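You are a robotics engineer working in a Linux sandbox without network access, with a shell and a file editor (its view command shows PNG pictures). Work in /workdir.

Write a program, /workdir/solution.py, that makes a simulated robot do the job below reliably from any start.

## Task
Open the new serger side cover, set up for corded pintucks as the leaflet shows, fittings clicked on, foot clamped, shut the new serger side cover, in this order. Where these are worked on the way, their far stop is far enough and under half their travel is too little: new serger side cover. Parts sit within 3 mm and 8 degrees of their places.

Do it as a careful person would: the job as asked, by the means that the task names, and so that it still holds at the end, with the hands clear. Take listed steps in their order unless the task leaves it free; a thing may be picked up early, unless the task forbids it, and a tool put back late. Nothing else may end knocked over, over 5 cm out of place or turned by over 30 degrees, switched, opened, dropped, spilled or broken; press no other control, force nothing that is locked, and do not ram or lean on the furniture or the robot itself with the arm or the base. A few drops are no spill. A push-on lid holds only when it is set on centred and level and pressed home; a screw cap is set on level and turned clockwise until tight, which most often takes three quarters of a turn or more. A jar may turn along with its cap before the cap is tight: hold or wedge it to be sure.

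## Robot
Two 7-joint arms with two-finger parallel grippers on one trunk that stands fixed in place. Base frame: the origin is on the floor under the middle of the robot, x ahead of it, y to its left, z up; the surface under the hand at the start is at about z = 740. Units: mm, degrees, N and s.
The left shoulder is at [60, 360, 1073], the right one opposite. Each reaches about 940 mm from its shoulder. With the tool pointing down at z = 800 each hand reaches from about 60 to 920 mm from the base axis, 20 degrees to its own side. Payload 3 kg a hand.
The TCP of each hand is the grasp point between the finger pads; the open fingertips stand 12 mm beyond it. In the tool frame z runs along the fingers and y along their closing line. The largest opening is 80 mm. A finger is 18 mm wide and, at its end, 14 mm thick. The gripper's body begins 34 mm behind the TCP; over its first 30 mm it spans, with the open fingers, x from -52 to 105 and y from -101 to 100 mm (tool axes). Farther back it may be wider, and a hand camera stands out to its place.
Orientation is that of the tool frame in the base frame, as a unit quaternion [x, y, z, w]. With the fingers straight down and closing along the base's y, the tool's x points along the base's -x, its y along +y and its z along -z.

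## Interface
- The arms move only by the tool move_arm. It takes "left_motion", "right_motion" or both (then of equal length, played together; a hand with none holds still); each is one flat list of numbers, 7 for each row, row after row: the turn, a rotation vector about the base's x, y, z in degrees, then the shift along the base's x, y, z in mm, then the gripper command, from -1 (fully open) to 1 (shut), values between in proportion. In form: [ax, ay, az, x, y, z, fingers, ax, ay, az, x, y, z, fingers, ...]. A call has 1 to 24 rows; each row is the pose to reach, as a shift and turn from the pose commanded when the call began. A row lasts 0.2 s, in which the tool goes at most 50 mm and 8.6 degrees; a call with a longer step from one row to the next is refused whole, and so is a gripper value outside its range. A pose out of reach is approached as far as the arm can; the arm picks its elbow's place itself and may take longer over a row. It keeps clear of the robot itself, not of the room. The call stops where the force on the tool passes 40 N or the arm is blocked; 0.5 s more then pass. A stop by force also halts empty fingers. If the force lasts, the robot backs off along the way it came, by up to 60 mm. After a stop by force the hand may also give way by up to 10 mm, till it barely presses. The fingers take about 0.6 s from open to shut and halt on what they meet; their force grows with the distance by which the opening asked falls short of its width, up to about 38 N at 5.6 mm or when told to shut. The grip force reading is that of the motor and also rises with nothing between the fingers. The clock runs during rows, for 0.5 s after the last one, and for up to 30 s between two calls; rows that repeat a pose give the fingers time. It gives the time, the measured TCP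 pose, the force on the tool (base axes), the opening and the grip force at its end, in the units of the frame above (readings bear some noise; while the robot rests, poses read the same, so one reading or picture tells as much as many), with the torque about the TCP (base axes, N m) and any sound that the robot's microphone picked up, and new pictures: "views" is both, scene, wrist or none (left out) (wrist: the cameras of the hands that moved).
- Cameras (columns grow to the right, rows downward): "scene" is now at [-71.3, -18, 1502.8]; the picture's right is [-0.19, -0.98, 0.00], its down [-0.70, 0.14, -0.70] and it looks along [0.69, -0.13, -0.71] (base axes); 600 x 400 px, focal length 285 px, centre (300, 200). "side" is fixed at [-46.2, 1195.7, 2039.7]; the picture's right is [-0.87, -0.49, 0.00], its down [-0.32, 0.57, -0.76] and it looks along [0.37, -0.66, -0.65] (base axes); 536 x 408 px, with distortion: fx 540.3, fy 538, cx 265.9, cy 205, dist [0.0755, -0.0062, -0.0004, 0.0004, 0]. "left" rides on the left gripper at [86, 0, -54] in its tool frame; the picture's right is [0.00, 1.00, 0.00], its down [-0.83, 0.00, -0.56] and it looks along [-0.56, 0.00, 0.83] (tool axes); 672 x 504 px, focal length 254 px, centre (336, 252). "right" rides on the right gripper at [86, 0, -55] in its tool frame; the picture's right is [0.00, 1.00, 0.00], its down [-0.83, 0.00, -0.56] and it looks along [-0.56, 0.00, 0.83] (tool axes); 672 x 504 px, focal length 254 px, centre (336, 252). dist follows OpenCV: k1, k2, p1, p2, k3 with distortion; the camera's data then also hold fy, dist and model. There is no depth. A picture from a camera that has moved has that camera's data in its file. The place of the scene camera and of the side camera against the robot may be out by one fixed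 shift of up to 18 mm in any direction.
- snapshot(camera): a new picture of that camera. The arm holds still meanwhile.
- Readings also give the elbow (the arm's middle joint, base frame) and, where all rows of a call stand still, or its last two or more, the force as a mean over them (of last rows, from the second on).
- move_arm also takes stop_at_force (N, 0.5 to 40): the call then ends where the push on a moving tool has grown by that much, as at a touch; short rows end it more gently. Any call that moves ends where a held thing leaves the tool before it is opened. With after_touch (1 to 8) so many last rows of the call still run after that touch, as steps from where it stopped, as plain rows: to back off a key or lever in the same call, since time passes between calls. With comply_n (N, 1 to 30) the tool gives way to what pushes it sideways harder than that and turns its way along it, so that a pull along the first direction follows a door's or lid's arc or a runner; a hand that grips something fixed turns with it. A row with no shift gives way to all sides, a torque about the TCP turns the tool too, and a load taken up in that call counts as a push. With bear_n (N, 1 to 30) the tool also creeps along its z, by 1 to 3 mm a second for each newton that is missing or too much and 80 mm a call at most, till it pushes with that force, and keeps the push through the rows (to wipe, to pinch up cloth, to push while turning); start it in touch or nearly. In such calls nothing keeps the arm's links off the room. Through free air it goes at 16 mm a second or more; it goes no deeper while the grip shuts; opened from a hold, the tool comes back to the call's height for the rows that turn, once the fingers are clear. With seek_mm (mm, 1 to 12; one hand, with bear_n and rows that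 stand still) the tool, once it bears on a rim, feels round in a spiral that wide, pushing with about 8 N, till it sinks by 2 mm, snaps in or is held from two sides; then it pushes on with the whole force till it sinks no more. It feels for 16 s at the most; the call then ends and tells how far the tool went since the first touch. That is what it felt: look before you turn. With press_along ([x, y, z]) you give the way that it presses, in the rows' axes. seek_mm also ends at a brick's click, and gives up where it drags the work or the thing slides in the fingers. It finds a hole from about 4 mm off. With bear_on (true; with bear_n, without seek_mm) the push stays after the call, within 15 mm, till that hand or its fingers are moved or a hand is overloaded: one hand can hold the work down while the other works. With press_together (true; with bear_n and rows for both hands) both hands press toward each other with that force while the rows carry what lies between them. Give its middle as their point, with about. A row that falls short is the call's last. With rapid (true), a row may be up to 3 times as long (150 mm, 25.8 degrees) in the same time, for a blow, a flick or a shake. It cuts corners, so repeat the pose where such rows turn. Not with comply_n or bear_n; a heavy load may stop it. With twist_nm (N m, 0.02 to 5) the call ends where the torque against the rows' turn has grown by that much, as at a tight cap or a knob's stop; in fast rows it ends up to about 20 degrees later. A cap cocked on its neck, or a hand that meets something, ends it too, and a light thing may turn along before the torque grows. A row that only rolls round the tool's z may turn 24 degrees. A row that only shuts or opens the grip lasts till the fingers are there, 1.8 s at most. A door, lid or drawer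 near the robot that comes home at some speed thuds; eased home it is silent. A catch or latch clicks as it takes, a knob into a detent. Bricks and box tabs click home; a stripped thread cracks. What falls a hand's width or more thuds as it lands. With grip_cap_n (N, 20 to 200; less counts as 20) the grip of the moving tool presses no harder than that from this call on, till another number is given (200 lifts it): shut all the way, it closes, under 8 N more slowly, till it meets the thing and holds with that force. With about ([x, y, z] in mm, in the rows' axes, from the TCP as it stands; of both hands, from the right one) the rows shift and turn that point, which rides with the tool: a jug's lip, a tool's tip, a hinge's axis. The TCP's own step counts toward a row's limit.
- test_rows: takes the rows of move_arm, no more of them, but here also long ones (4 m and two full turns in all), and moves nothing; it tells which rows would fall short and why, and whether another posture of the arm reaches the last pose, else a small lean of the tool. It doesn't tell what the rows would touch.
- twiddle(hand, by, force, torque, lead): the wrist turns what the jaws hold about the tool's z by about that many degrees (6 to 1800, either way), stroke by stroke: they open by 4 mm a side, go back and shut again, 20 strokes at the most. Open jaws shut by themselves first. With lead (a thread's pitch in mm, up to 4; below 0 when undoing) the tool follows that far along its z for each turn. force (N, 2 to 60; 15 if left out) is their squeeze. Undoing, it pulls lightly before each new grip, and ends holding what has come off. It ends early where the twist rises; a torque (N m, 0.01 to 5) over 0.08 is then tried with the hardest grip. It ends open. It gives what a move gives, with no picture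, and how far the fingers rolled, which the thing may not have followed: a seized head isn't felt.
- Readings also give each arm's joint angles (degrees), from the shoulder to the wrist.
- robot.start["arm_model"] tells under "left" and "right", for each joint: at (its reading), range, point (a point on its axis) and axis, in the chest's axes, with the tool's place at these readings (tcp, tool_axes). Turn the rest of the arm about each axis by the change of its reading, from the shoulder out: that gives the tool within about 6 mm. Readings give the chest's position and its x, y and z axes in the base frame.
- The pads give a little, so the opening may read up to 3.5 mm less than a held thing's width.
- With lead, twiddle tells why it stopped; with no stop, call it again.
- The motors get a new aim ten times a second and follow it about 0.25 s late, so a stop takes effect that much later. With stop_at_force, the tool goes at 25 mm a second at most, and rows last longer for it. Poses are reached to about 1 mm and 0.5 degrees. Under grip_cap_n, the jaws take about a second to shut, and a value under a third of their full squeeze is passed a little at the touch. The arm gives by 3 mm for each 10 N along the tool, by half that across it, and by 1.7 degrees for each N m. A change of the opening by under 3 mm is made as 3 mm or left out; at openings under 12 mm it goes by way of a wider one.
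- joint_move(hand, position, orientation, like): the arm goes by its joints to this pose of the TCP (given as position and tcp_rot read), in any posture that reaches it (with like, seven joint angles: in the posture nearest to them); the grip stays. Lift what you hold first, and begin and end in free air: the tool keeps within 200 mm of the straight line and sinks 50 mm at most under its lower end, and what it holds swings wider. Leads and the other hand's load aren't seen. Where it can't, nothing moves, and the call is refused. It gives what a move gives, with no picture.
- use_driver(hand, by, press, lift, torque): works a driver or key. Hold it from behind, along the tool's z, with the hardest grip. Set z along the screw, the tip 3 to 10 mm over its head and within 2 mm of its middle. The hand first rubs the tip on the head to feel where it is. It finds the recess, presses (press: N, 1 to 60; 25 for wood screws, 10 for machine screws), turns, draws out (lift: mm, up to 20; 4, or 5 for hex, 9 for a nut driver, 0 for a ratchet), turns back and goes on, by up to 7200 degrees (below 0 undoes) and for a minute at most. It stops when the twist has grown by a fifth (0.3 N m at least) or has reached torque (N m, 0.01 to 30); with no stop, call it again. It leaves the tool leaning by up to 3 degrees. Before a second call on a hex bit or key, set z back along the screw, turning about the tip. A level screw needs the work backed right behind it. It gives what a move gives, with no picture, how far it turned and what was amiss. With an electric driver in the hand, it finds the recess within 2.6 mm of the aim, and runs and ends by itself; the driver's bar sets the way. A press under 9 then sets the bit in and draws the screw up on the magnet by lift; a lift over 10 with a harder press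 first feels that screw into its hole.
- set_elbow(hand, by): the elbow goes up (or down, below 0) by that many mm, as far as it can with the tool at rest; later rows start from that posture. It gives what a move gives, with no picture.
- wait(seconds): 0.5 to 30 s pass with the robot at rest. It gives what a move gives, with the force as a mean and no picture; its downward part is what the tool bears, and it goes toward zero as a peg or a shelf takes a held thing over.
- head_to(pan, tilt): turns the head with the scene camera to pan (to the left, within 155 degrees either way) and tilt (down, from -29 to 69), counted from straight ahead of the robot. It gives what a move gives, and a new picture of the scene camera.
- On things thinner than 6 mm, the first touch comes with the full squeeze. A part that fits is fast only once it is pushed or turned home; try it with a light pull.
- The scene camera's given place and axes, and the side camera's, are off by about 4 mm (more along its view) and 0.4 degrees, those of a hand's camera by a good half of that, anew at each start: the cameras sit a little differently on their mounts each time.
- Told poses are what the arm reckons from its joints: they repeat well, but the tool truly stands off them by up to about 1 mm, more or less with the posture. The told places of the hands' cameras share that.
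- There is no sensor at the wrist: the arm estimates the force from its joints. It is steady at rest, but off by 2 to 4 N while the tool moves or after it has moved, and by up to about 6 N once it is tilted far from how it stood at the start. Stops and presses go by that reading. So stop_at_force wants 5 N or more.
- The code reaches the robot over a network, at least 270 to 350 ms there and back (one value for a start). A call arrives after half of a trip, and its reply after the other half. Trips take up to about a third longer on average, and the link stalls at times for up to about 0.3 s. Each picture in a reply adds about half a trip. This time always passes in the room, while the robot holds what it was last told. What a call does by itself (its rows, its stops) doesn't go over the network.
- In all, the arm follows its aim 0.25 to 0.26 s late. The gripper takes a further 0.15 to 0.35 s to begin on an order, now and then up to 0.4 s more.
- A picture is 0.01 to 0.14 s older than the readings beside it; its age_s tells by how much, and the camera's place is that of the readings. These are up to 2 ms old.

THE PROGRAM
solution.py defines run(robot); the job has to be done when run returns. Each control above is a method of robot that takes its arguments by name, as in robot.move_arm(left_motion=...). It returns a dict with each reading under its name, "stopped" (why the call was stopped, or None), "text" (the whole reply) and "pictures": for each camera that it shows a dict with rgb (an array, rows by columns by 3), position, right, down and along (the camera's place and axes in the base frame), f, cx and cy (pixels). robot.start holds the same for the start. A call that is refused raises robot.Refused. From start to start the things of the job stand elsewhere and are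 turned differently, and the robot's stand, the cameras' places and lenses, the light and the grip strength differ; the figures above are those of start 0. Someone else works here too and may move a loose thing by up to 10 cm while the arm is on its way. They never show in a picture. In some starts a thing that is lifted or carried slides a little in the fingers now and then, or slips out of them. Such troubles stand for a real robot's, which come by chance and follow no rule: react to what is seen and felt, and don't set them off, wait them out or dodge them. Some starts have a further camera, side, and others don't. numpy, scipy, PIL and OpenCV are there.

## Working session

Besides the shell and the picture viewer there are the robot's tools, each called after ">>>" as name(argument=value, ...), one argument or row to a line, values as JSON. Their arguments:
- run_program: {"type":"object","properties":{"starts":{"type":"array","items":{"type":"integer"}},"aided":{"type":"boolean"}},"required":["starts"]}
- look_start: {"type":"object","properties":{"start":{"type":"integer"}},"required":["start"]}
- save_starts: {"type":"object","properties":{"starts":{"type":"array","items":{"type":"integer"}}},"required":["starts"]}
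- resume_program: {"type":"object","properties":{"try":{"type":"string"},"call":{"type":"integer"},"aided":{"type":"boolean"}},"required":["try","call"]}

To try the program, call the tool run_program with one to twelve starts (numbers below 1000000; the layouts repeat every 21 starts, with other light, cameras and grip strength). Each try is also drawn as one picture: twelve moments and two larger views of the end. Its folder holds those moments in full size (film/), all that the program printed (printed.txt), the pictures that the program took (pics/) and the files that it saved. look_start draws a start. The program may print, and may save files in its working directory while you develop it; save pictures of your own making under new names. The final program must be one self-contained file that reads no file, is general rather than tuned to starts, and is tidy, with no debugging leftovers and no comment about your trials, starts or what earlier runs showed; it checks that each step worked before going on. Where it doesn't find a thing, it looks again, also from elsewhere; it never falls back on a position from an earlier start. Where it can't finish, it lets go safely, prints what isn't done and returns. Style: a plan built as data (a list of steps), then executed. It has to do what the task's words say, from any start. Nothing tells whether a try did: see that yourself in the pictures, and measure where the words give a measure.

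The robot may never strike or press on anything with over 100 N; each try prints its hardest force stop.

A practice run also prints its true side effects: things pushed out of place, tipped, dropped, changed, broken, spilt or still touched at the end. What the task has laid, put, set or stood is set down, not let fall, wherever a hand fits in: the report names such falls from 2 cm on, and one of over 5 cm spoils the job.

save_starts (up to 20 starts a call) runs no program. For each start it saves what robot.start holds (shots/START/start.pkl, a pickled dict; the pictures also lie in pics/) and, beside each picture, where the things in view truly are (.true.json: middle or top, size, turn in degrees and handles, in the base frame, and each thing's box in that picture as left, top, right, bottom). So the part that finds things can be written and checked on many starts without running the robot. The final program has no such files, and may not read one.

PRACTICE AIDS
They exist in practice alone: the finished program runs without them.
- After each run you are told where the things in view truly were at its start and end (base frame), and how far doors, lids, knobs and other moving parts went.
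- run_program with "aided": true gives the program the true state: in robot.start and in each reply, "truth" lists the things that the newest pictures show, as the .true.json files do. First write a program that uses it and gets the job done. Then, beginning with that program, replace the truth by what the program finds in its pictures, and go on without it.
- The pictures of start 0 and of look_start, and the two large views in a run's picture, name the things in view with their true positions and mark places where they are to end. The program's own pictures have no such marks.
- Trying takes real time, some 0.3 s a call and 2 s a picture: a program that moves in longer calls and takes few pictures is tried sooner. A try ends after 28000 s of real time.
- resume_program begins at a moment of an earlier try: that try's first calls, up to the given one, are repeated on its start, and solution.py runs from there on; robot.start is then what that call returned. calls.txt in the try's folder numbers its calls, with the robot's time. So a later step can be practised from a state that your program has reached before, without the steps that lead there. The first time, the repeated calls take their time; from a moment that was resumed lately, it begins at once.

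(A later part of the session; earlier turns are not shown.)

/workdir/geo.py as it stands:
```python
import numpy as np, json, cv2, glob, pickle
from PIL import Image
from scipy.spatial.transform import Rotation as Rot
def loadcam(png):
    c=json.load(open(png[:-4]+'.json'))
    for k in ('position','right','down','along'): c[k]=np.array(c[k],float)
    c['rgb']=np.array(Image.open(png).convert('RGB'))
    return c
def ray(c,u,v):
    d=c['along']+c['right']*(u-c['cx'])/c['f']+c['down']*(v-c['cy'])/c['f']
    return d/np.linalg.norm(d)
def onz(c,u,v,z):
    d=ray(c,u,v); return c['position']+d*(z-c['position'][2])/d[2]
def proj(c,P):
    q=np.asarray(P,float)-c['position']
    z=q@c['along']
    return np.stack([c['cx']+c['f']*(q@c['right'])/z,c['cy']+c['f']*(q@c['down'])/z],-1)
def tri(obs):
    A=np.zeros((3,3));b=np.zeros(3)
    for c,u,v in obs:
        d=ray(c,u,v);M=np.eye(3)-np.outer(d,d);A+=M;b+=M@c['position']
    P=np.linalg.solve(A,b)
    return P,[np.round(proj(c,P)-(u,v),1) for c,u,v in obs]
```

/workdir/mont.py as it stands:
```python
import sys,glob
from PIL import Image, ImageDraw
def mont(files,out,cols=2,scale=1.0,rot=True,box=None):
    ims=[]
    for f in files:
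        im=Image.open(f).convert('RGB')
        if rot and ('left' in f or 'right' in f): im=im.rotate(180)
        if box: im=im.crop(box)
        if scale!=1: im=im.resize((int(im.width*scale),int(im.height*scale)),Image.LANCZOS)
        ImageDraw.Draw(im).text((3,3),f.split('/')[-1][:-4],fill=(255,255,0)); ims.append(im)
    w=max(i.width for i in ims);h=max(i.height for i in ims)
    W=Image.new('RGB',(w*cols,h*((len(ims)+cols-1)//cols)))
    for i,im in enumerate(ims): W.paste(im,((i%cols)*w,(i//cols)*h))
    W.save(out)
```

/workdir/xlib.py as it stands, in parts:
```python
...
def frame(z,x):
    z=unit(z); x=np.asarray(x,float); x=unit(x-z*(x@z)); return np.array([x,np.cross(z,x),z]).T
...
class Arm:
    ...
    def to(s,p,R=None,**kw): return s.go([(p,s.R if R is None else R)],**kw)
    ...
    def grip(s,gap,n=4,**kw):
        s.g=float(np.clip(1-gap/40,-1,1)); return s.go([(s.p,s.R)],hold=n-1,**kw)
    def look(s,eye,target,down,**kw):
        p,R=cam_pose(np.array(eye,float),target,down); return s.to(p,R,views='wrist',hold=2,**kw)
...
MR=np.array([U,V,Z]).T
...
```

View /workdir/v/a.png

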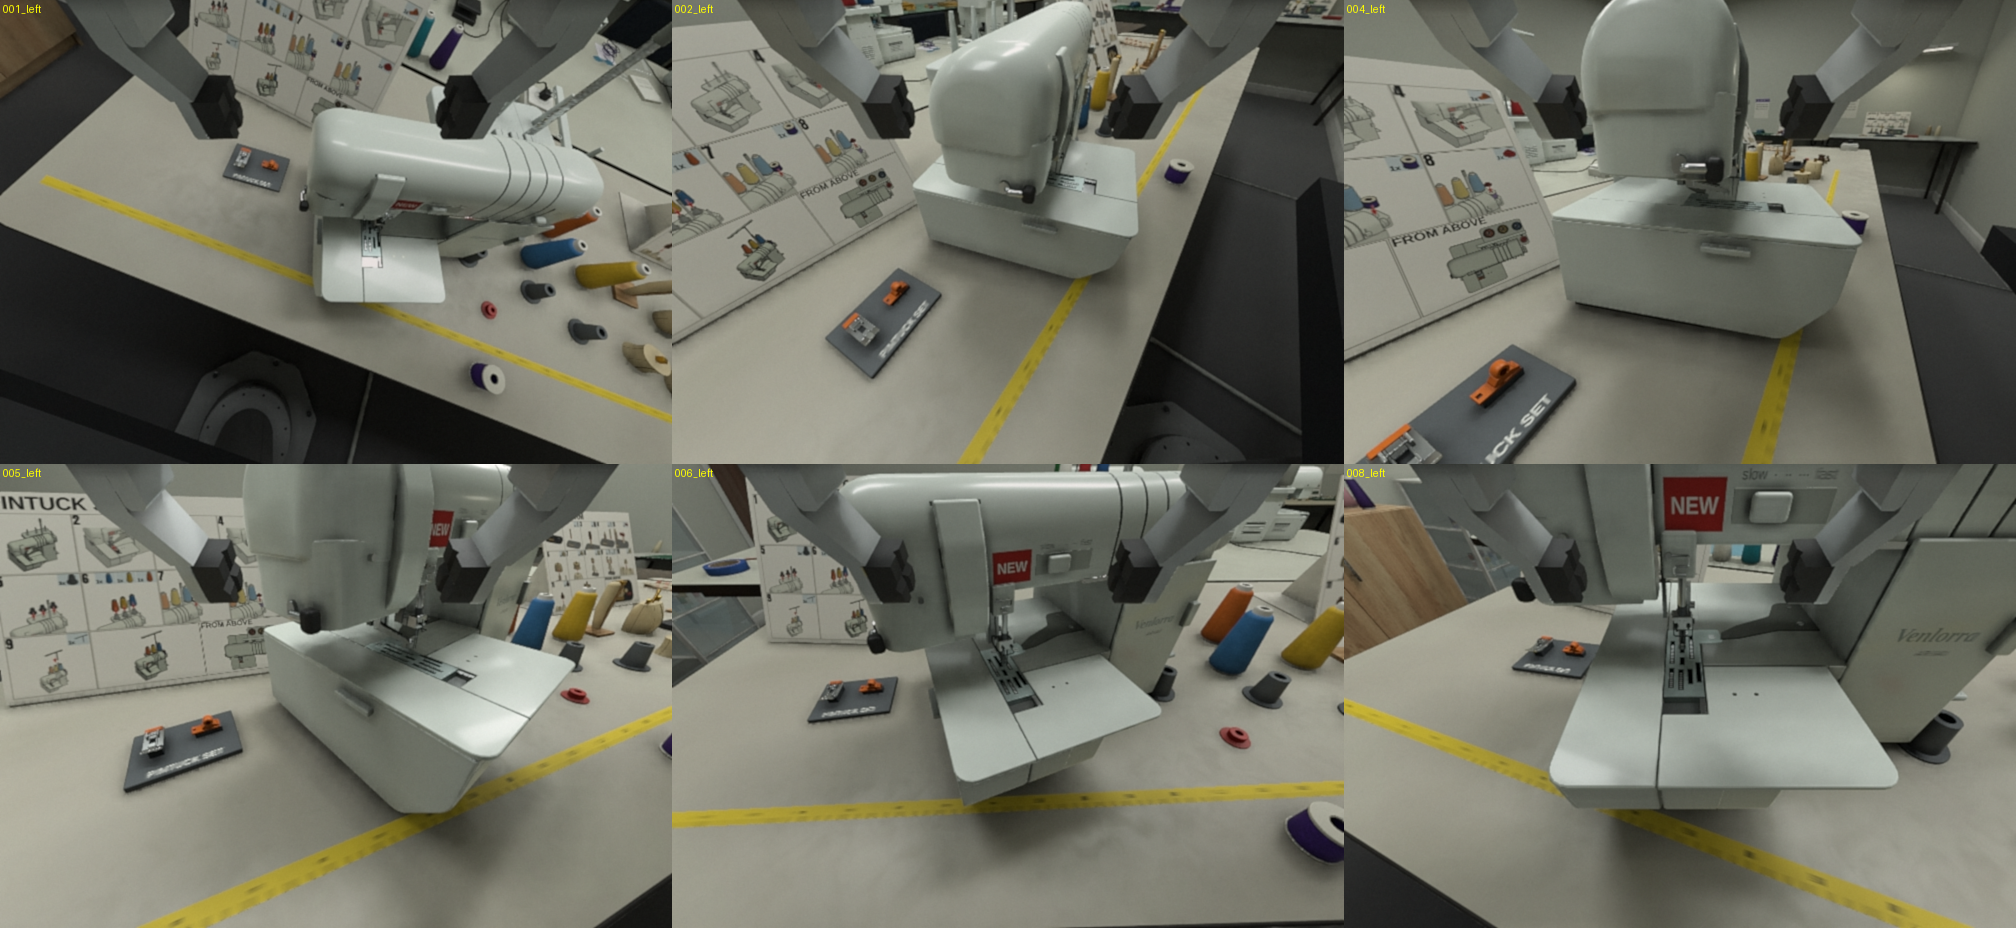

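View /workdir/v/b.png

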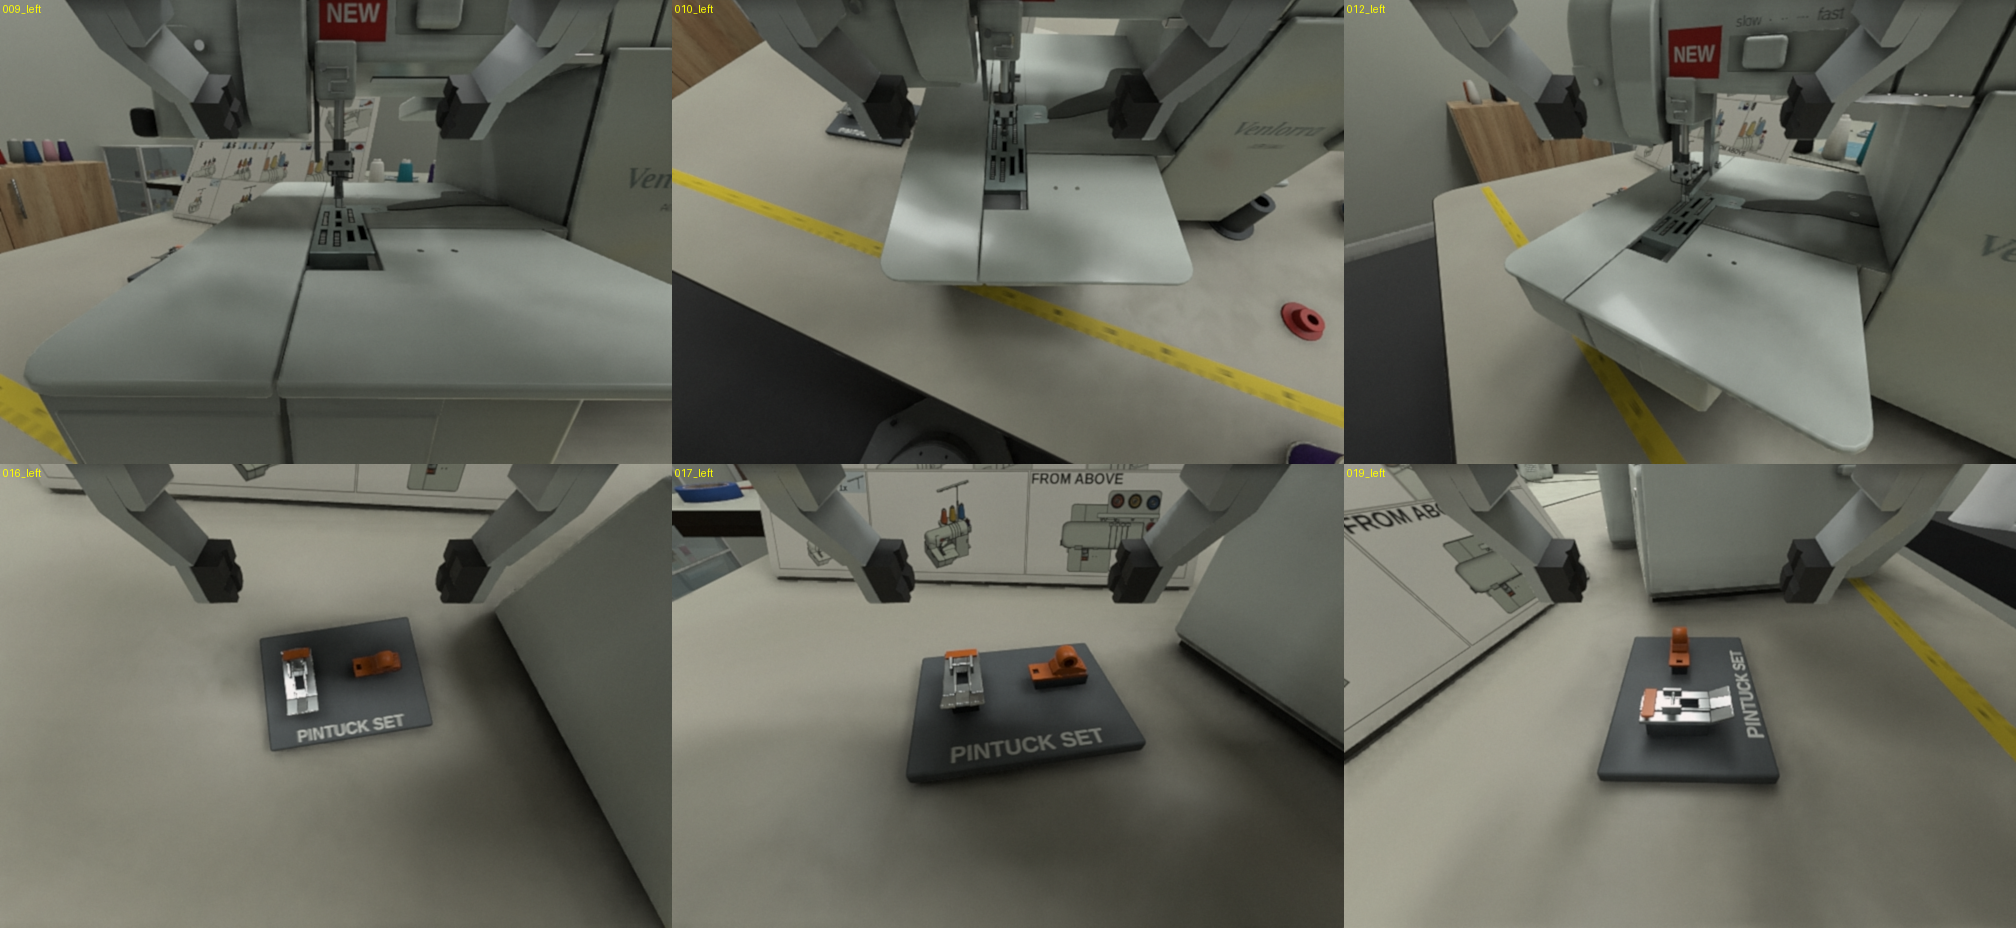

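```bash
cd /workdir; python3 -c "
from mont import *
fs=[f for f in sorted(glob.glob('runs/004_start0/pics/*_right.png')) if '000' not in f.split('/')[-1]]
mont(fs[:3]+fs[3:4]+fs[4:6],'v/a.png',3,box=(0,40,672,504));mont(fs[6:12],'v/b.png',2,box=(0,40,672,504))
"
```

```text
(no output)
```

View /workdir/v/a.png

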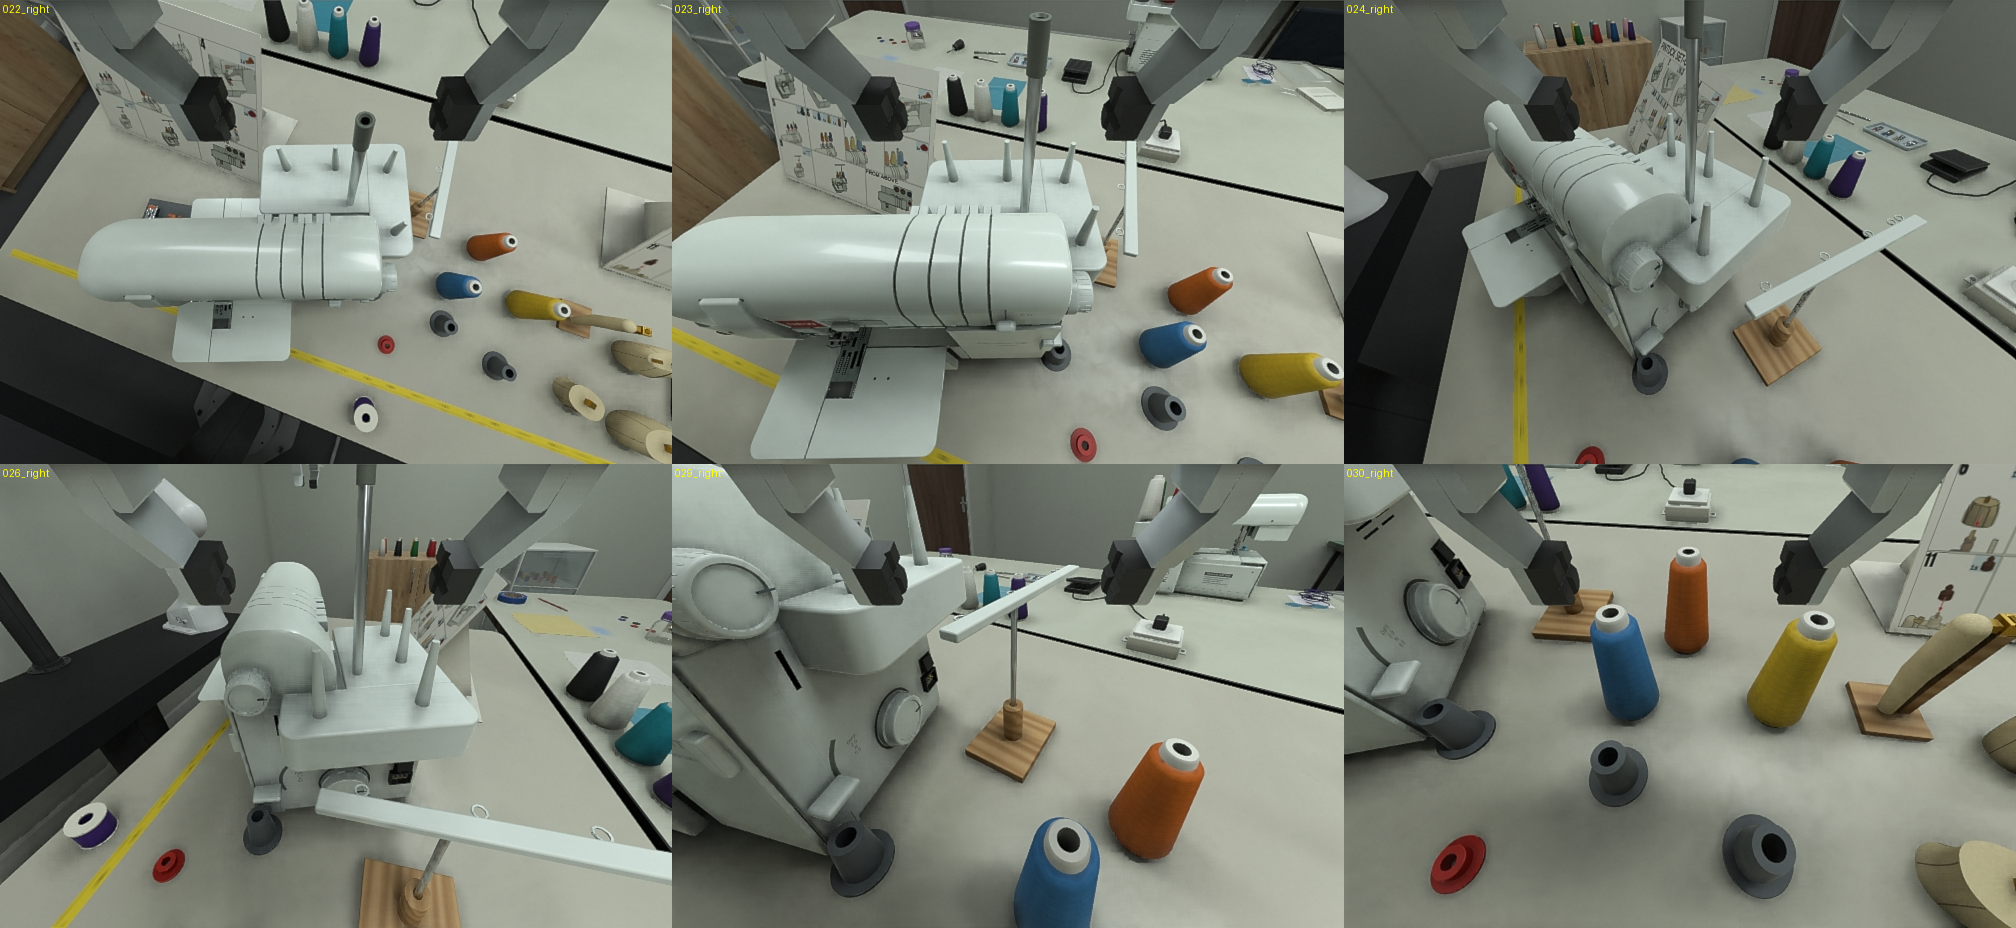

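View /workdir/v/b.png

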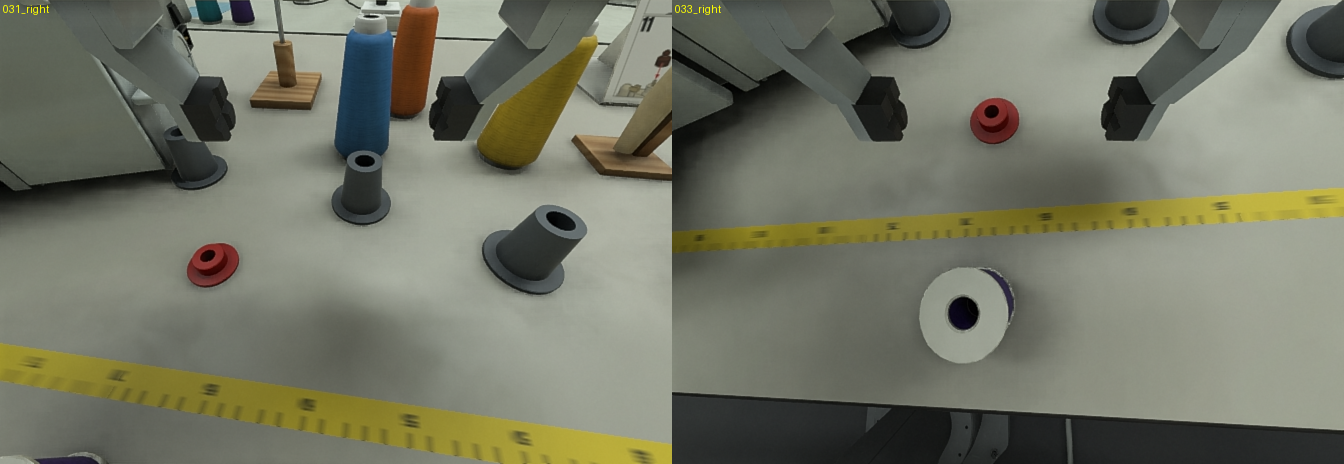

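```bash
cd /workdir; cat > /tmp/a.py <<'E'
import sys; sys.path.insert(0,'/workdir')
from geo import *
ims=[]
for s in range(8):
    d=pickle.load(open(f'shots/{s}/start.pkl','rb'))
    for side in ('left','right'):
        p=d['pictures'][side];R=Rot.from_quat(d[side+'_tcp_rot']).as_matrix()
        C=np.array([p['right'],p['down'],p['along']]).T
        print(s,side,np.round(R.T@(p['position']-d[side+'_position']),1),np.round(R.T@p['along'],4),np.round(R.T@p['right'],4))
        ims.append(cv2.resize(p['rgb'][310:400,175:255],None,fx=3,fy=3,interpolation=cv2.INTER_CUBIC))
W=np.vstack([np.hstack(ims[0::2]),np.hstack(ims[1::2])])
Image.fromarray(W).save('v/a.png')
E
python3 /tmp/a.py
```

```text
0 left [ 84.4   0.4 -53.9] [-5.633e-01 -5.000e-04  8.263e-01] [2.e-04 1.e+00 8.e-04]
0 right [ 85.3  -0.9 -54.1] [-5.636e-01  1.000e-04  8.261e-01] [ 1.e-04  1.e+00 -2.e-04]
1 left [ 86.6  -1.2 -53.8] [-5.612e-01  1.000e-04  8.277e-01] [-7.e-04  1.e+00 -6.e-04]
1 right [ 86.5   0.2 -54.4] [-0.5611  0.      0.8278] [-4.e-04  1.e+00 -3.e-04]
2 left [ 85.1  -1.8 -53.3] [-0.5624  0.0012  0.8269] [ 1.5e-03  1.0e+00 -5.0e-04]
2 right [ 86.5  -0.8 -54.5] [-0.562   0.001   0.8271] [ 1.5e-03  1.0e+00 -2.0e-04]
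3 left [ 87.2  -0.2 -53.9] [-5.624e-01  1.000e-04  8.269e-01] [-3.e-04  1.e+00 -4.e-04]
3 right [ 85.7   0.7 -54.3] [-5.624e-01  8.000e-04  8.269e-01] [-1.e-04  1.e+00 -1.e-03]
4 left [ 84.6   1.6 -53.8] [-5.622e-01 -8.000e-04  8.269e-01] [4.0e-04 1.0e+00 1.1e-03]
4 right [ 84.4  -0.5 -54.3] [-0.5629 -0.0011  0.8265] [2.0e-04 1.0e+00 1.4e-03]
5 left [ 85.7  -1.4 -53.8] [-5.611e-01 -4.000e-04  8.278e-01] [-1.5e-03  1.0e+00 -6.0e-04]
5 right [ 86.8  -0.4 -54.2] [-5.616e-01  3.000e-04  8.274e-01] [4.e-04 1.e+00 0.e+00]
6 left [ 84.6  -1.3 -53.8] [-5.620e-01 -2.000e-04  8.272e-01] [5.e-04 1.e+00 7.e-04]
6 right [ 86.3  -0.9 -54.4] [-5.613e-01 -3.000e-04  8.277e-01] [-3.e-04  1.e+00  3.e-04]
7 left [ 84.4   0.4 -54. ] [-0.5619 -0.001   0.8272] [-1.3e-03  1.0e+00  4.0e-04]
7 right [ 84.9  -0.7 -54.6] [-0.5618 -0.001   0.8273] [-1.1e-03  1.0e+00  4.0e-04]
```

View /workdir/v/a.png

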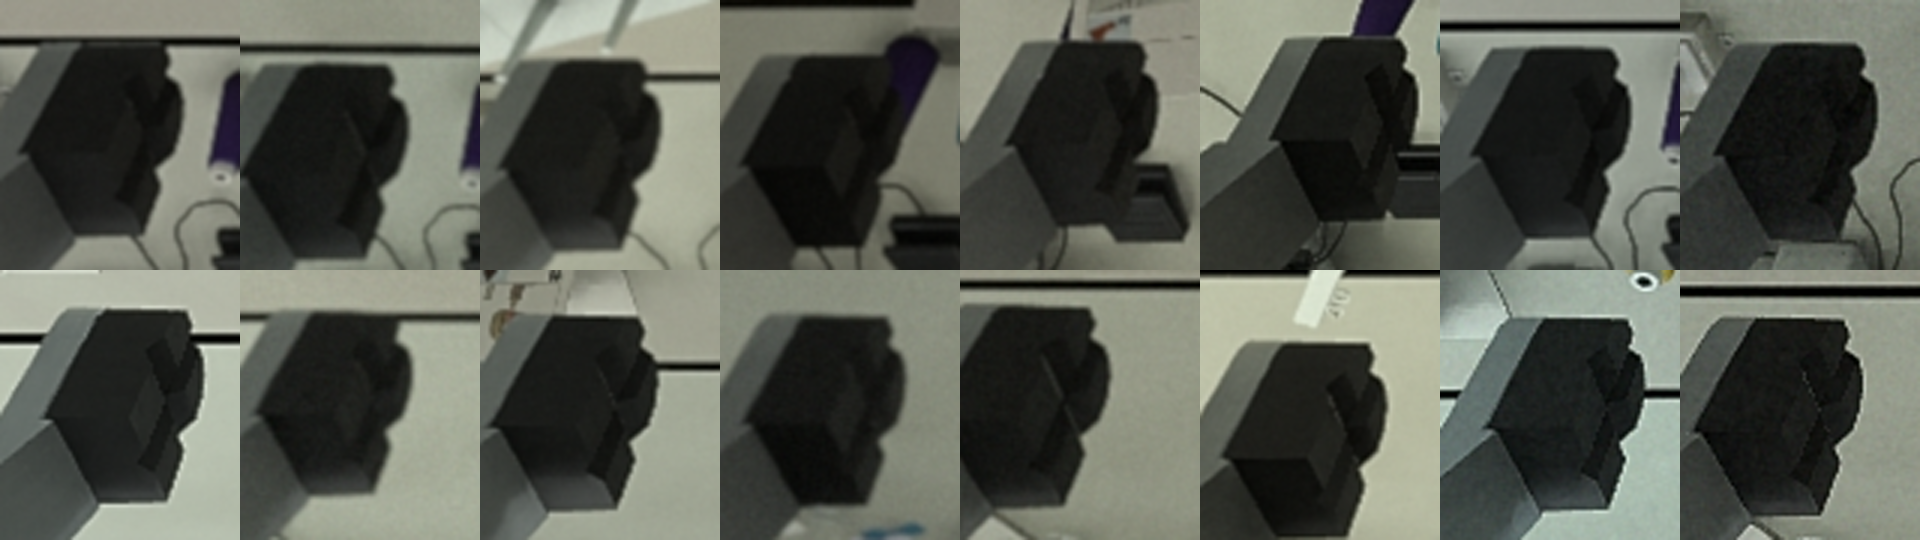

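```bash
cd /workdir; cat > ba.py <<'E'
from geo import *
from scipy.optimize import least_squares
def camR(c): 
    return Rot.from_matrix(np.array([c['right'],c['down'],c['along']]).T).as_matrix()
def corrected(c,x):
    R=camR(c);d=dict(c);d['position']=c['position']+R@x[:3];R=R@Rot.from_rotvec(x[3:6]/200).as_matrix()
    d['right'],d['down'],d['along']=R.T
    if len(x)>6:d['f']=c['f']+x[6]
    return d
sift=cv2.SIFT_create(3000,contrastThreshold=0.015,enable_precise_upscale=True)
def feats(c):
    g=cv2.cvtColor(c['rgb'],cv2.COLOR_RGB2GRAY);m=np.full(g.shape,255,np.uint8);m[455:]=0
    cv2.fillPoly(m,[np.array([[170,312],[248,312],[248,400],[150,470],[40,470]]),np.array([[502,312],[424,312],[424,400],[522,470],[632,470]])],0)
    k,d=sift.detectAndCompute(g,m);return np.array([p.pt for p in k]),d
def rays(c,uv,off=0.0):
    d=np.c_[(uv[:,0]+off-c['cx'])/c['f'],(uv[:,1]+off-c['cy'])/c['f'],np.ones(len(uv))]@np.array([c['right'],c['down'],c['along']])
    return d/np.linalg.norm(d,axis=1)[:,None]
def epi(a,b,ua,ub):
    da,db=rays(a,ua),rays(b,ub);t=b['position']-a['position']
    na=np.cross(t,db);nb=np.cross(t,da)
    e=np.sum(np.cross(da,db)*t,1)
    return e/np.sqrt(np.sum(na**2,1)+np.sum(nb**2,1))*a['f']
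def pairs(cams):
    F=[feats(c) for c in cams];P=[];bf=cv2.BFMatcher()
    for i in range(len(cams)):
        for j in range(i):
            if np.linalg.norm(cams[i]['position']-cams[j]['position'])<25: continue
            m=[a for a,b in bf.knnMatch(F[i][1],F[j][1],k=2) if a.distance<0.7*b.distance]
            if len(m)<8: continue
            ua=F[i][0][[a.queryIdx for a in m]];ub=F[j][0][[a.trainIdx for a in m]]
            ok=np.abs(epi(cams[i],cams[j],ua,ub))<5
            if ok.sum()>=8:P.append((i,j,ua[ok],ub[ok]))
    return P
def solve(cams,P,n=6):
    def res(x):
        cs=[corrected(c,x) for c in cams]
        return np.concatenate([epi(cs[i],cs[j],a,b) for i,j,a,b in P])
    r0=res(np.zeros(n))
    s=least_squares(res,np.zeros(n),loss='cauchy',f_scale=0.3,diff_step=None,x_scale=1)
    print(len(r0),np.median(abs(r0)),np.median(abs(s.fun)),np.round(s.x,2),np.round(np.sqrt(np.diag(np.linalg.inv(s.jac.T@s.jac)))*0.3,2))
    return s.x
if __name__=='__main__':
    for side in('left','right'):
        for runs in (['003'],['004'],['003','004']):
            fs=[f for r in runs for f in sorted(glob.glob(f'runs/{r}_start0/pics/*_{side}.png'))]
            if len(fs)<4: continue
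            cams=[loadcam(f) for f in fs];P=pairs(cams);print(side,runs,len(P));solve(cams,P);solve(cams,P,7)
E
python3 ba.py
```

```text
left ['003'] 45
10128 0.2234105292017035 0.1347302052113058 [113.9   -4.43   0.43   0.32   0.51  -0.19] [7.81 0.84 0.19 0.02 0.02 0.01]
10128 0.2234105292017035 0.13458076561003718 [117.46  -3.96   0.69   0.32   0.5   -0.19  -0.2 ] [8.   0.87 0.23 0.02 0.02 0.01 0.1 ]
left ['004'] 33
1050 0.31450879472550564 0.16242689875808128 [ 1.17  0.47  1.09  0.18  0.72 -0.2 ] [0.1  0.22 0.15 0.08 0.08 0.07]
1050 0.31450879472550564 0.16238557272618614 [ 1.17  0.5   1.14  0.19  0.72 -0.2  -0.06] [0.1  0.24 0.26 0.09 0.08 0.08 0.21]
left ['003', '004'] 147
13960 0.24756675955330465 0.1502402247938292 [ 0.99  1.2   0.64  0.44  0.62 -0.19] [0.08 0.11 0.07 0.01 0.01 0.01]
13960 0.24756675955330465 0.15008337709102548 [ 1.    1.22  0.66  0.44  0.62 -0.19 -0.03] [0.08 0.11 0.09 0.01 0.02 0.01 0.07]
right ['004'] 9
145 0.30488388628348506 0.23303582718493984 [ 0.   -2.78  0.86 -1.34 -0.5   0.21] [0.85 1.02 0.98 0.35 0.28 0.23]
145 0.30488388628348506 0.17440669767957515 [ 0.43 -3.13 -0.3  -1.27 -0.62  0.29  1.1 ] [0.87 1.02 1.03 0.36 0.28 0.23 0.59]
right ['003', '004'] 13
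218 0.3217657164049256 0.2157409607509062 [-0.05 -2.82  1.04 -1.37 -0.47  0.28] [0.71 0.95 0.96 0.29 0.22 0.21]
218 0.3217657164049256 0.16324597885399836 [ 0.34 -3.29 -0.36 -1.35 -0.65  0.38  1.12] [0.7  0.86 0.91 0.27 0.22 0.2  0.44]
```

```bash
cd /workdir; cat > e3.py <<'E'
def run(robot):
    L=Arm(robot,'left');Rr=Arm(robot,'right')
    O=np.array([518,70,0.])
    M=lambda u,v,z:O+U*u+V*v+Z*z
    D=frame([0,0,-1],[-1,0,0])
    rz=lambda a:Rot.from_euler('z',a,degrees=True).as_matrix()
    def lk(A,e,t,d):
        r=A.look(M(*e),M(*t),MR@np.array(d,float));print(e,np.round(A.mp),A.q)
    L.to([400,150,1150],D)
    Rr.look([400,-200,1200],[400,150,1200],[0,0,1])
    Rr.look([400,-100,1180],[400,150,1180],[0,0,1])
    L.to([400,150,1150],rz(90)@D,views='wrist',hold=2)
    robot.snapshot(camera='right')
    L.to([400,150,1150],rz(-45)@D,views='wrist',hold=2)
    robot.snapshot(camera='right')
    L.grip(0,6);L.to([400,150,1150],rz(-90)@D,views='wrist',hold=2)
    robot.snapshot(camera='right')
    L.grip(80,6)
    Rr.to([500,-350,1150],D)
    for a in (0,60,120,-60,-120):
        Rr.to([600,-450,950],rz(a)@D,views='wrist',hold=2)
    Rr.to([500,-350,1150],D)
    for a in (0,60,-60):
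        L.to([600,300,900],rz(a)@D,views='wrist',hold=2)
    L.to([500,300,900],D)
    for yaw,t in ((9,0),(9,35),(-60,20),(70,20)):
        R=rz(yaw)@Rot.from_euler('y',-t,degrees=True).as_matrix()@D
        L.to([596,245,800],R,views='wrist',hold=2)
    L.to([500,300,1000],D)
    L.to(M(-150,0,1000))
    for v,yaw,t,u,z in ((-70,20,55,-70,880),(-70,20,30,-90,885),(-100,50,55,-80,885),(-40,-15,55,-80,885)):
        R=rz(yaw)@Rot.from_euler('y',-t,degrees=True).as_matrix()@D
        L.to(M(-130,v,930),R)
        L.to(M(u,v,z),R,views='wrist',hold=2);print(L.q)
        L.to(M(-130,v,930),R)
E
cat xlib.py e3.py > solution.py
```

```text
(no output)
```

>>> run_program(
  starts=[0],
)

```text
start 0: the program ran to its end; ended at 108 s after 41 calls; force stops 0; side effects: none; picture: runs/005_start0/film.png
truly, at the start (base frame, mm): new serger side cover middle [479.0, 31.0, 809.0], turned to -0.0 degrees (shut 0.0, open 55.0); corded tuck foot middle [593.0, 250.0, 764.0], turned -81.0 degrees; cone holder middle [605.0, -250.0, 762.0], turned -110.0 degrees; serger cone middle [760.0, -444.0, 796.0], turned -95.0 degrees; cone holder middle [587.0, -406.0, 762.0], turned -95.0 degrees; serger cone middle [675.0, -543.0, 796.0], turned -88.0 degrees; cone holder middle [547.0, -521.0, 762.0], turned -95.0 degrees; serger cone middle [663.0, -399.0, 796.0], turned -106.0 degrees; cord reel middle [394.0, -301.0, 758.0], turned -106.0 degrees; pintuck guide middle [605.0, 200.0, 763.0], turned -81.0 degrees; reel cap middle [512.0, -310.0, 746.0], turned -103.0 degrees; thread bar middle [830.0, -279.0, 840.0], turned -177.0 degrees; new serger stitch length dial middle [622.0, -233.0, 962.0], turned to 90.0 degrees (shut 0.0, open 180.0);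 new serger hem selector middle [571.0, -182.0, 964.0], slid to -0.0 (shut 0.0, open 14.0); new serger presser foot lever middle [491.0, 98.0, 912.0], turned to 0.0 degrees (shut 0.0, open 50.0); new serger speed slider middle [526.0, -50.0, 959.0], slid to 0.0 (shut 0.0, open 20.0)
truly, at the end (base frame, mm): new serger side cover middle [479.0, 31.0, 809.0], turned to -0.0 degrees (shut 0.0, open 55.0); corded tuck foot middle [593.0, 250.0, 764.0], turned -81.0 degrees; cone holder middle [605.0, -250.0, 762.0], turned -110.0 degrees; serger cone middle [760.0, -444.0, 796.0], turned -95.0 degrees; cone holder middle [587.0, -406.0, 762.0], turned -95.0 degrees; serger cone middle [675.0, -543.0, 796.0], turned -88.0 degrees; cone holder middle [547.0, -521.0, 762.0], turned -95.0 degrees; serger cone middle [663.0, -399.0, 796.0], turned -106.0 degrees; cord reel middle [394.0, -301.0, 758.0], turned -106.0 degrees; pintuck guide middle [605.0, 200.0, 763.0], turned -81.0 degrees; reel cap middle [512.0, -310.0, 746.0], turned -103.0 degrees; thread bar middle [830.0, -279.0, 840.0], turned -177.0 degrees; new serger needle bar middle [515.0, -6.0, 891.0], slid to -0.0 (shut 0.0, open 14.0); new serger speed slider middle [526.0, -50.0, 959.0], slid to 0.0 (shut 0.0, open 20.0); new serger feed dog middle [514.0, -6.0, 850.0], slid to 0.0 (shut 0.0, open 5.0); new serger presser foot lever middle [491.0, 98.0, 912.0], turned to 0.0 degrees (shut 0.0, open 50.0)
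truly, parts that move: new serger side cover turns from 0 (shut) to 55 (open) degrees: -0 at the start, -0 to -0 on the way, -0 at the end; new serger stitch length dial turns from 0 (shut) to 180 (open) degrees: 90 at the start, 90 to 90 on the way, 90 at the end; new serger hem selector slides from 0 (shut) to 14 (open) mm: -0 at the start, -0 to -0 on the way, -0 at the end; new serger presser foot lever turns from 0 (shut) to 50 (open) degrees: 0 at the start, 0 to 0 on the way, 0 at the end; new serger speed slider slides from 0 (shut) to 20 (open) mm: 0 at the start, 0 to 0 on the way, 0 at the end; new serger needle bar slides from 0 (shut) to 14 (open) mm: -0 at the start, -0 to -0 on the way, -0 at the end; new serger feed dog slides from 0 (shut) to 5 (open) mm: 0 at the start, 0 to 0 on the way, 0 at the end; new serger looper cover turns from 0 (shut) to 80 (open) degrees: 0 at the start, 0 to 0 on the way, 0 at the end
[-53.8, -64.5, 110.3, 134.3, 11.1, 15.6, 82.8]
[-62.8, -39.9, 114.9, 133.5, 16.0, 22.1, 65.7]
[-61.6, -70.3, 109.6, 109.2, 13.8, 57.2, 98.1]
[-61.8, -55.8, 112.2, 151.1, -4.0, -32.5, 68.5]
```

```bash
cd /workdir; ls runs/005_start0/pics/*.png | xargs -n1 basename | tr '\n' ' '; cat > /tmp/a.py <<'E'
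import sys; sys.path.insert(0,'/workdir')
from ba import *
for side in('left','right'):
    fs=[f for r in ['003','004','005'] for f in sorted(glob.glob(f'runs/{r}_start0/pics/*_{side}.png')) if r=='003' or '000_' not in f]
    cams=[loadcam(f) for f in fs];P=pairs(cams)
    P=[(i,j,a[:60],b[:60]) for i,j,a,b in P]
    print(side,len(P));np.save(f'cal0_{side}.npy',solve(cams,P))
E
python3 /tmp/a.py
cat > ortho.py <<'E'
from ba import *
YAW=np.radians(20)
U=np.array([np.cos(YAW),np.sin(YAW),0]);V=np.array([-np.sin(YAW),np.cos(YAW),0]);Z=np.array([0,0,1.])
MR=np.array([U,V,Z]).T
O0=np.array([518,70,0.])
def M(u,v,z): return O0+U*u+V*v+Z*z
def toM(P): return (np.asarray(P)-O0)@MR
def cam0(run,name):
    f=glob.glob(f'runs/{run}_start0/pics/{name}*.png')[0];c=loadcam(f)
    return corrected(c,np.load('cal0_left.npy' if 'left' in f else 'cal0_right.npy'))
def ortho(c,org,ex,ey,xr,yr,s,grid=10,gain=1.0):
    xs=np.arange(xr[0],xr[1],np.sign(xr[1]-xr[0])/s);ys=np.arange(yr[0],yr[1],np.sign(yr[1]-yr[0])/s)
    X,Y=np.meshgrid(xs,ys);P=np.asarray(org,float)+X[...,None]*np.asarray(ex,float)+Y[...,None]*np.asarray(ey,float)
    uv=proj(c,P).astype(np.float32);im=cv2.remap(c['rgb'],uv[...,0],uv[...,1],cv2.INTER_CUBIC)
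    im=np.clip(im*gain,0,255).astype(np.uint8)
    if grid:
        gx=range(int(np.ceil(min(xr)/grid))*grid,int(max(xr))+1,grid);gy=range(int(np.ceil(min(yr)/grid))*grid,int(max(yr))+1,grid)
        for x in gx:
            px=int(round(abs(x-xr[0])*s));cv2.putText(im,str(x),(px-10,10),0,0.33,(255,0,255),1)
            for y in gy: 
                py=int(round(abs(y-yr[0])*s));cv2.drawMarker(im,(px,py),(0,255,255),cv2.MARKER_CROSS,4)
        for y in gy: cv2.putText(im,str(y),(0,int(abs(y-yr[0])*s)+4),0,0.33,(255,0,255),1)
    return im
def top(c,z,ur,vr,s,**k): return ortho(c,M(0,0,z),V,U,vr,ur,s,**k)
def side(c,v,ur,zr,s,**k): return ortho(c,M(0,v,0),U,Z,ur,zr,s,**k)
def front(c,u,vr,zr,s,**k): return ortho(c,M(u,0,0),V,Z,vr,zr,s,**k)
def save(rows,out='v/a.png'):
    rs=[]
    for r in rows:
        h=max(i.shape[0] for i in r);rs.append(np.hstack([np.pad(i,((0,h-i.shape[0]),(0,3),(0,0))) for i in r]))
    w=max(r.shape[1] for r in rs);Image.fromarray(np.vstack([np.pad(r,((0,3),(0,w-r.shape[1]),(0,0))) for r in rs])).save(out)
def zoom(c,u,v,r,s,step=10,gain=1.0):
    X,Y=np.meshgrid(u+r-np.arange(2*r*s)/s,v+r-np.arange(2*r*s)/s)
    im=cv2.remap(c['rgb'],X.astype(np.float32),Y.astype(np.float32),cv2.INTER_CUBIC);im=np.clip(im*gain,0,255).astype(np.uint8)
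    for x in range(int(np.ceil((u-r)/step))*step,int(u+r),step):
        px=int((u+r-x)*s);cv2.putText(im,str(x),(px-10,10),0,0.33,(255,0,255),1)
        for y in range(int(np.ceil((v-r)/step))*step,int(v+r),step):
            cv2.drawMarker(im,(px,int((v+r-y)*s)),(0,255,255),cv2.MARKER_CROSS,4)
    for y in range(int(np.ceil((v-r)/step))*step,int(v+r),step): cv2.putText(im,str(y),(0,int((v+r-y)*s)+4),0,0.33,(255,0,255),1)
    return im
def zoomat(c,P,r,s,**k):
    u,v=proj(c,P);return zoom(c,int(u),int(v),r,s,**k)
E
```

```text
000_left.png 000_right.png 000_scene.png 000_side.png 002_right.png 004_right.png 005_left.png 007_right.png 008_left.png 010_right.png 012_left.png 014_right.png 018_right.png 019_right.png 021_right.png 024_right.png 025_right.png 028_left.png 029_left.png 031_left.png 034_left.png 035_left.png 036_left.png 038_left.png 044_left.png 047_left.png 051_left.png 055_left.png left 318
10845 0.3456216613478794 0.16210703519980088 [ 1.22  0.61  0.79  0.36  0.58 -0.28] [0.02 0.05 0.04 0.01 0.01 0.01]
right 33
781 0.27736075650606884 0.20452650054360644 [-0.9   0.64  0.52 -0.51 -0.29  0.23] [0.22 0.53 0.37 0.12 0.13 0.11]
```

```bash
cd /workdir; cat > /tmp/a.py <<'E'
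import sys; sys.path.insert(0,'/workdir')
from ortho import *
T=[400,150,1150]
a=ortho(cam0('005','002'),T,[-1,0,0],[0,0,1],(-130,130),(250,-30),2.2,grid=20)
b=ortho(cam0('005','004'),T,[-1,0,0],[0,0,1],(-130,130),(150,-30),2.6,grid=20)
c=ortho(cam0('005','007'),T,[-1,0,0],[0,0,1],(-130,130),(150,-30),2.6,grid=20)
d=ortho(cam0('005','014'),T,[-1,0,0],[0,0,1],(-130,130),(150,-30),2.6,grid=20)
save([[a,b],[c,d]])
E
python3 /tmp/a.py
```

```text
(no output)
```

View /workdir/v/a.png

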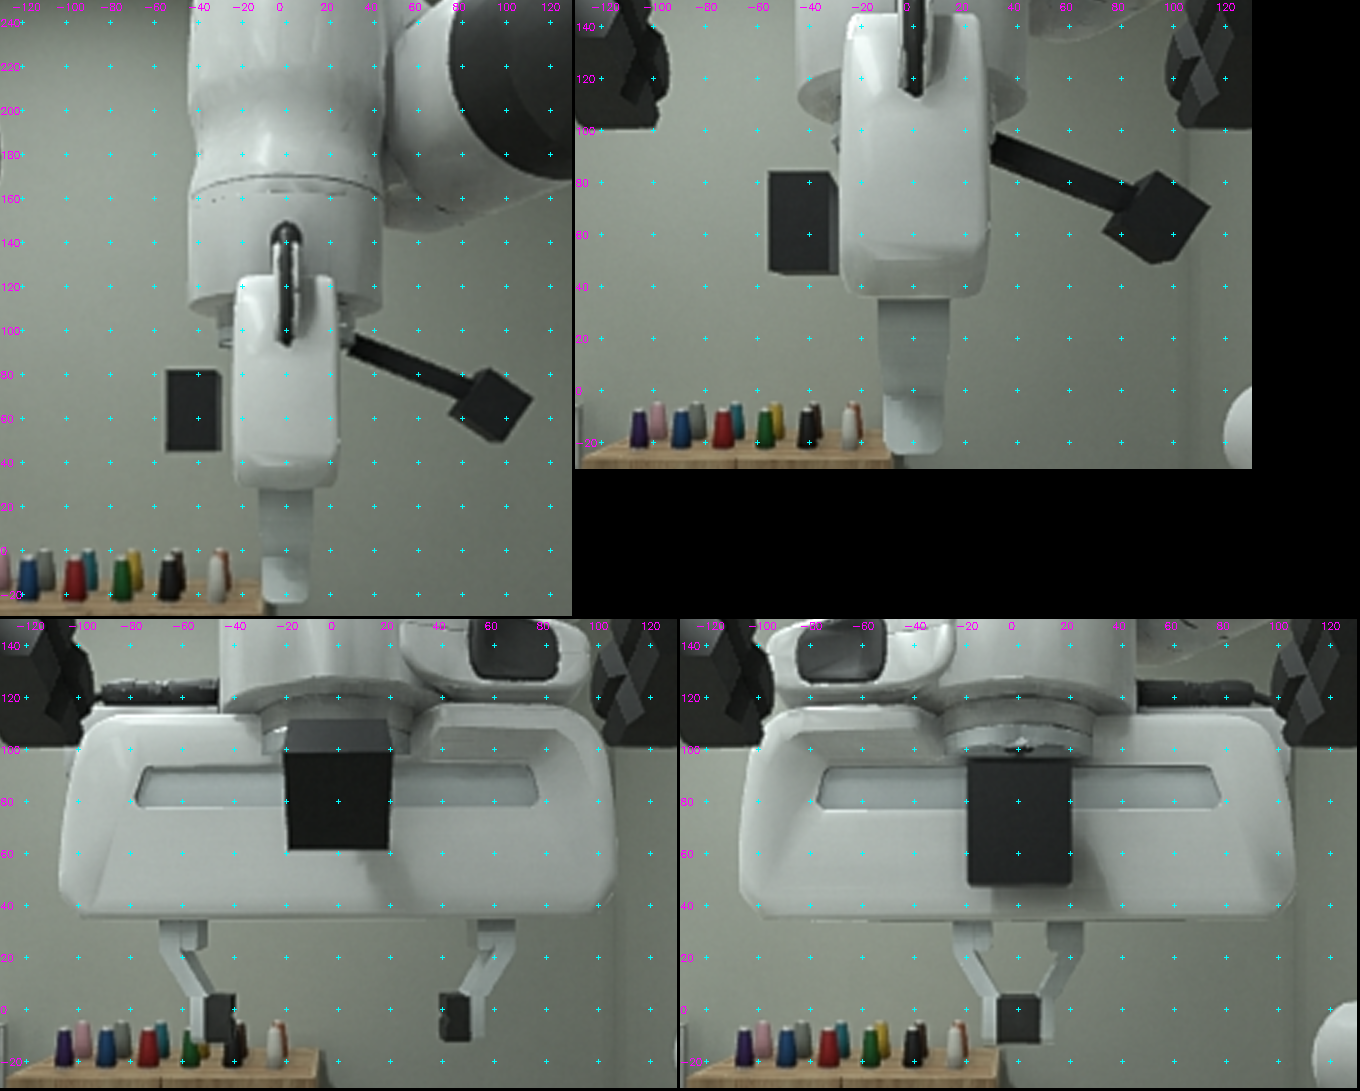

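```bash
cd /workdir; cat > /tmp/a.py <<'E'
import sys; sys.path.insert(0,'/workdir')
from ortho import *
cs=[cam0('005',n) for n in('044','047','051','055')]+[cam0('004','010'),cam0('004','006')]
for c in cs: print(np.round(toM(c['position'])))
save([[top(c,854,(40,-110),(-45,-105),5,gain=1.5) for c in cs]])
E
python3 /tmp/a.py
```

```text
[-162.  -68.  841.]
[-190.  -69.  889.]
[-160. -146.  847.]
[-154.   14.  846.]
[-164.  -72.  999.]
[-2.17e+02  1.00e+00  1.02e+03]
```

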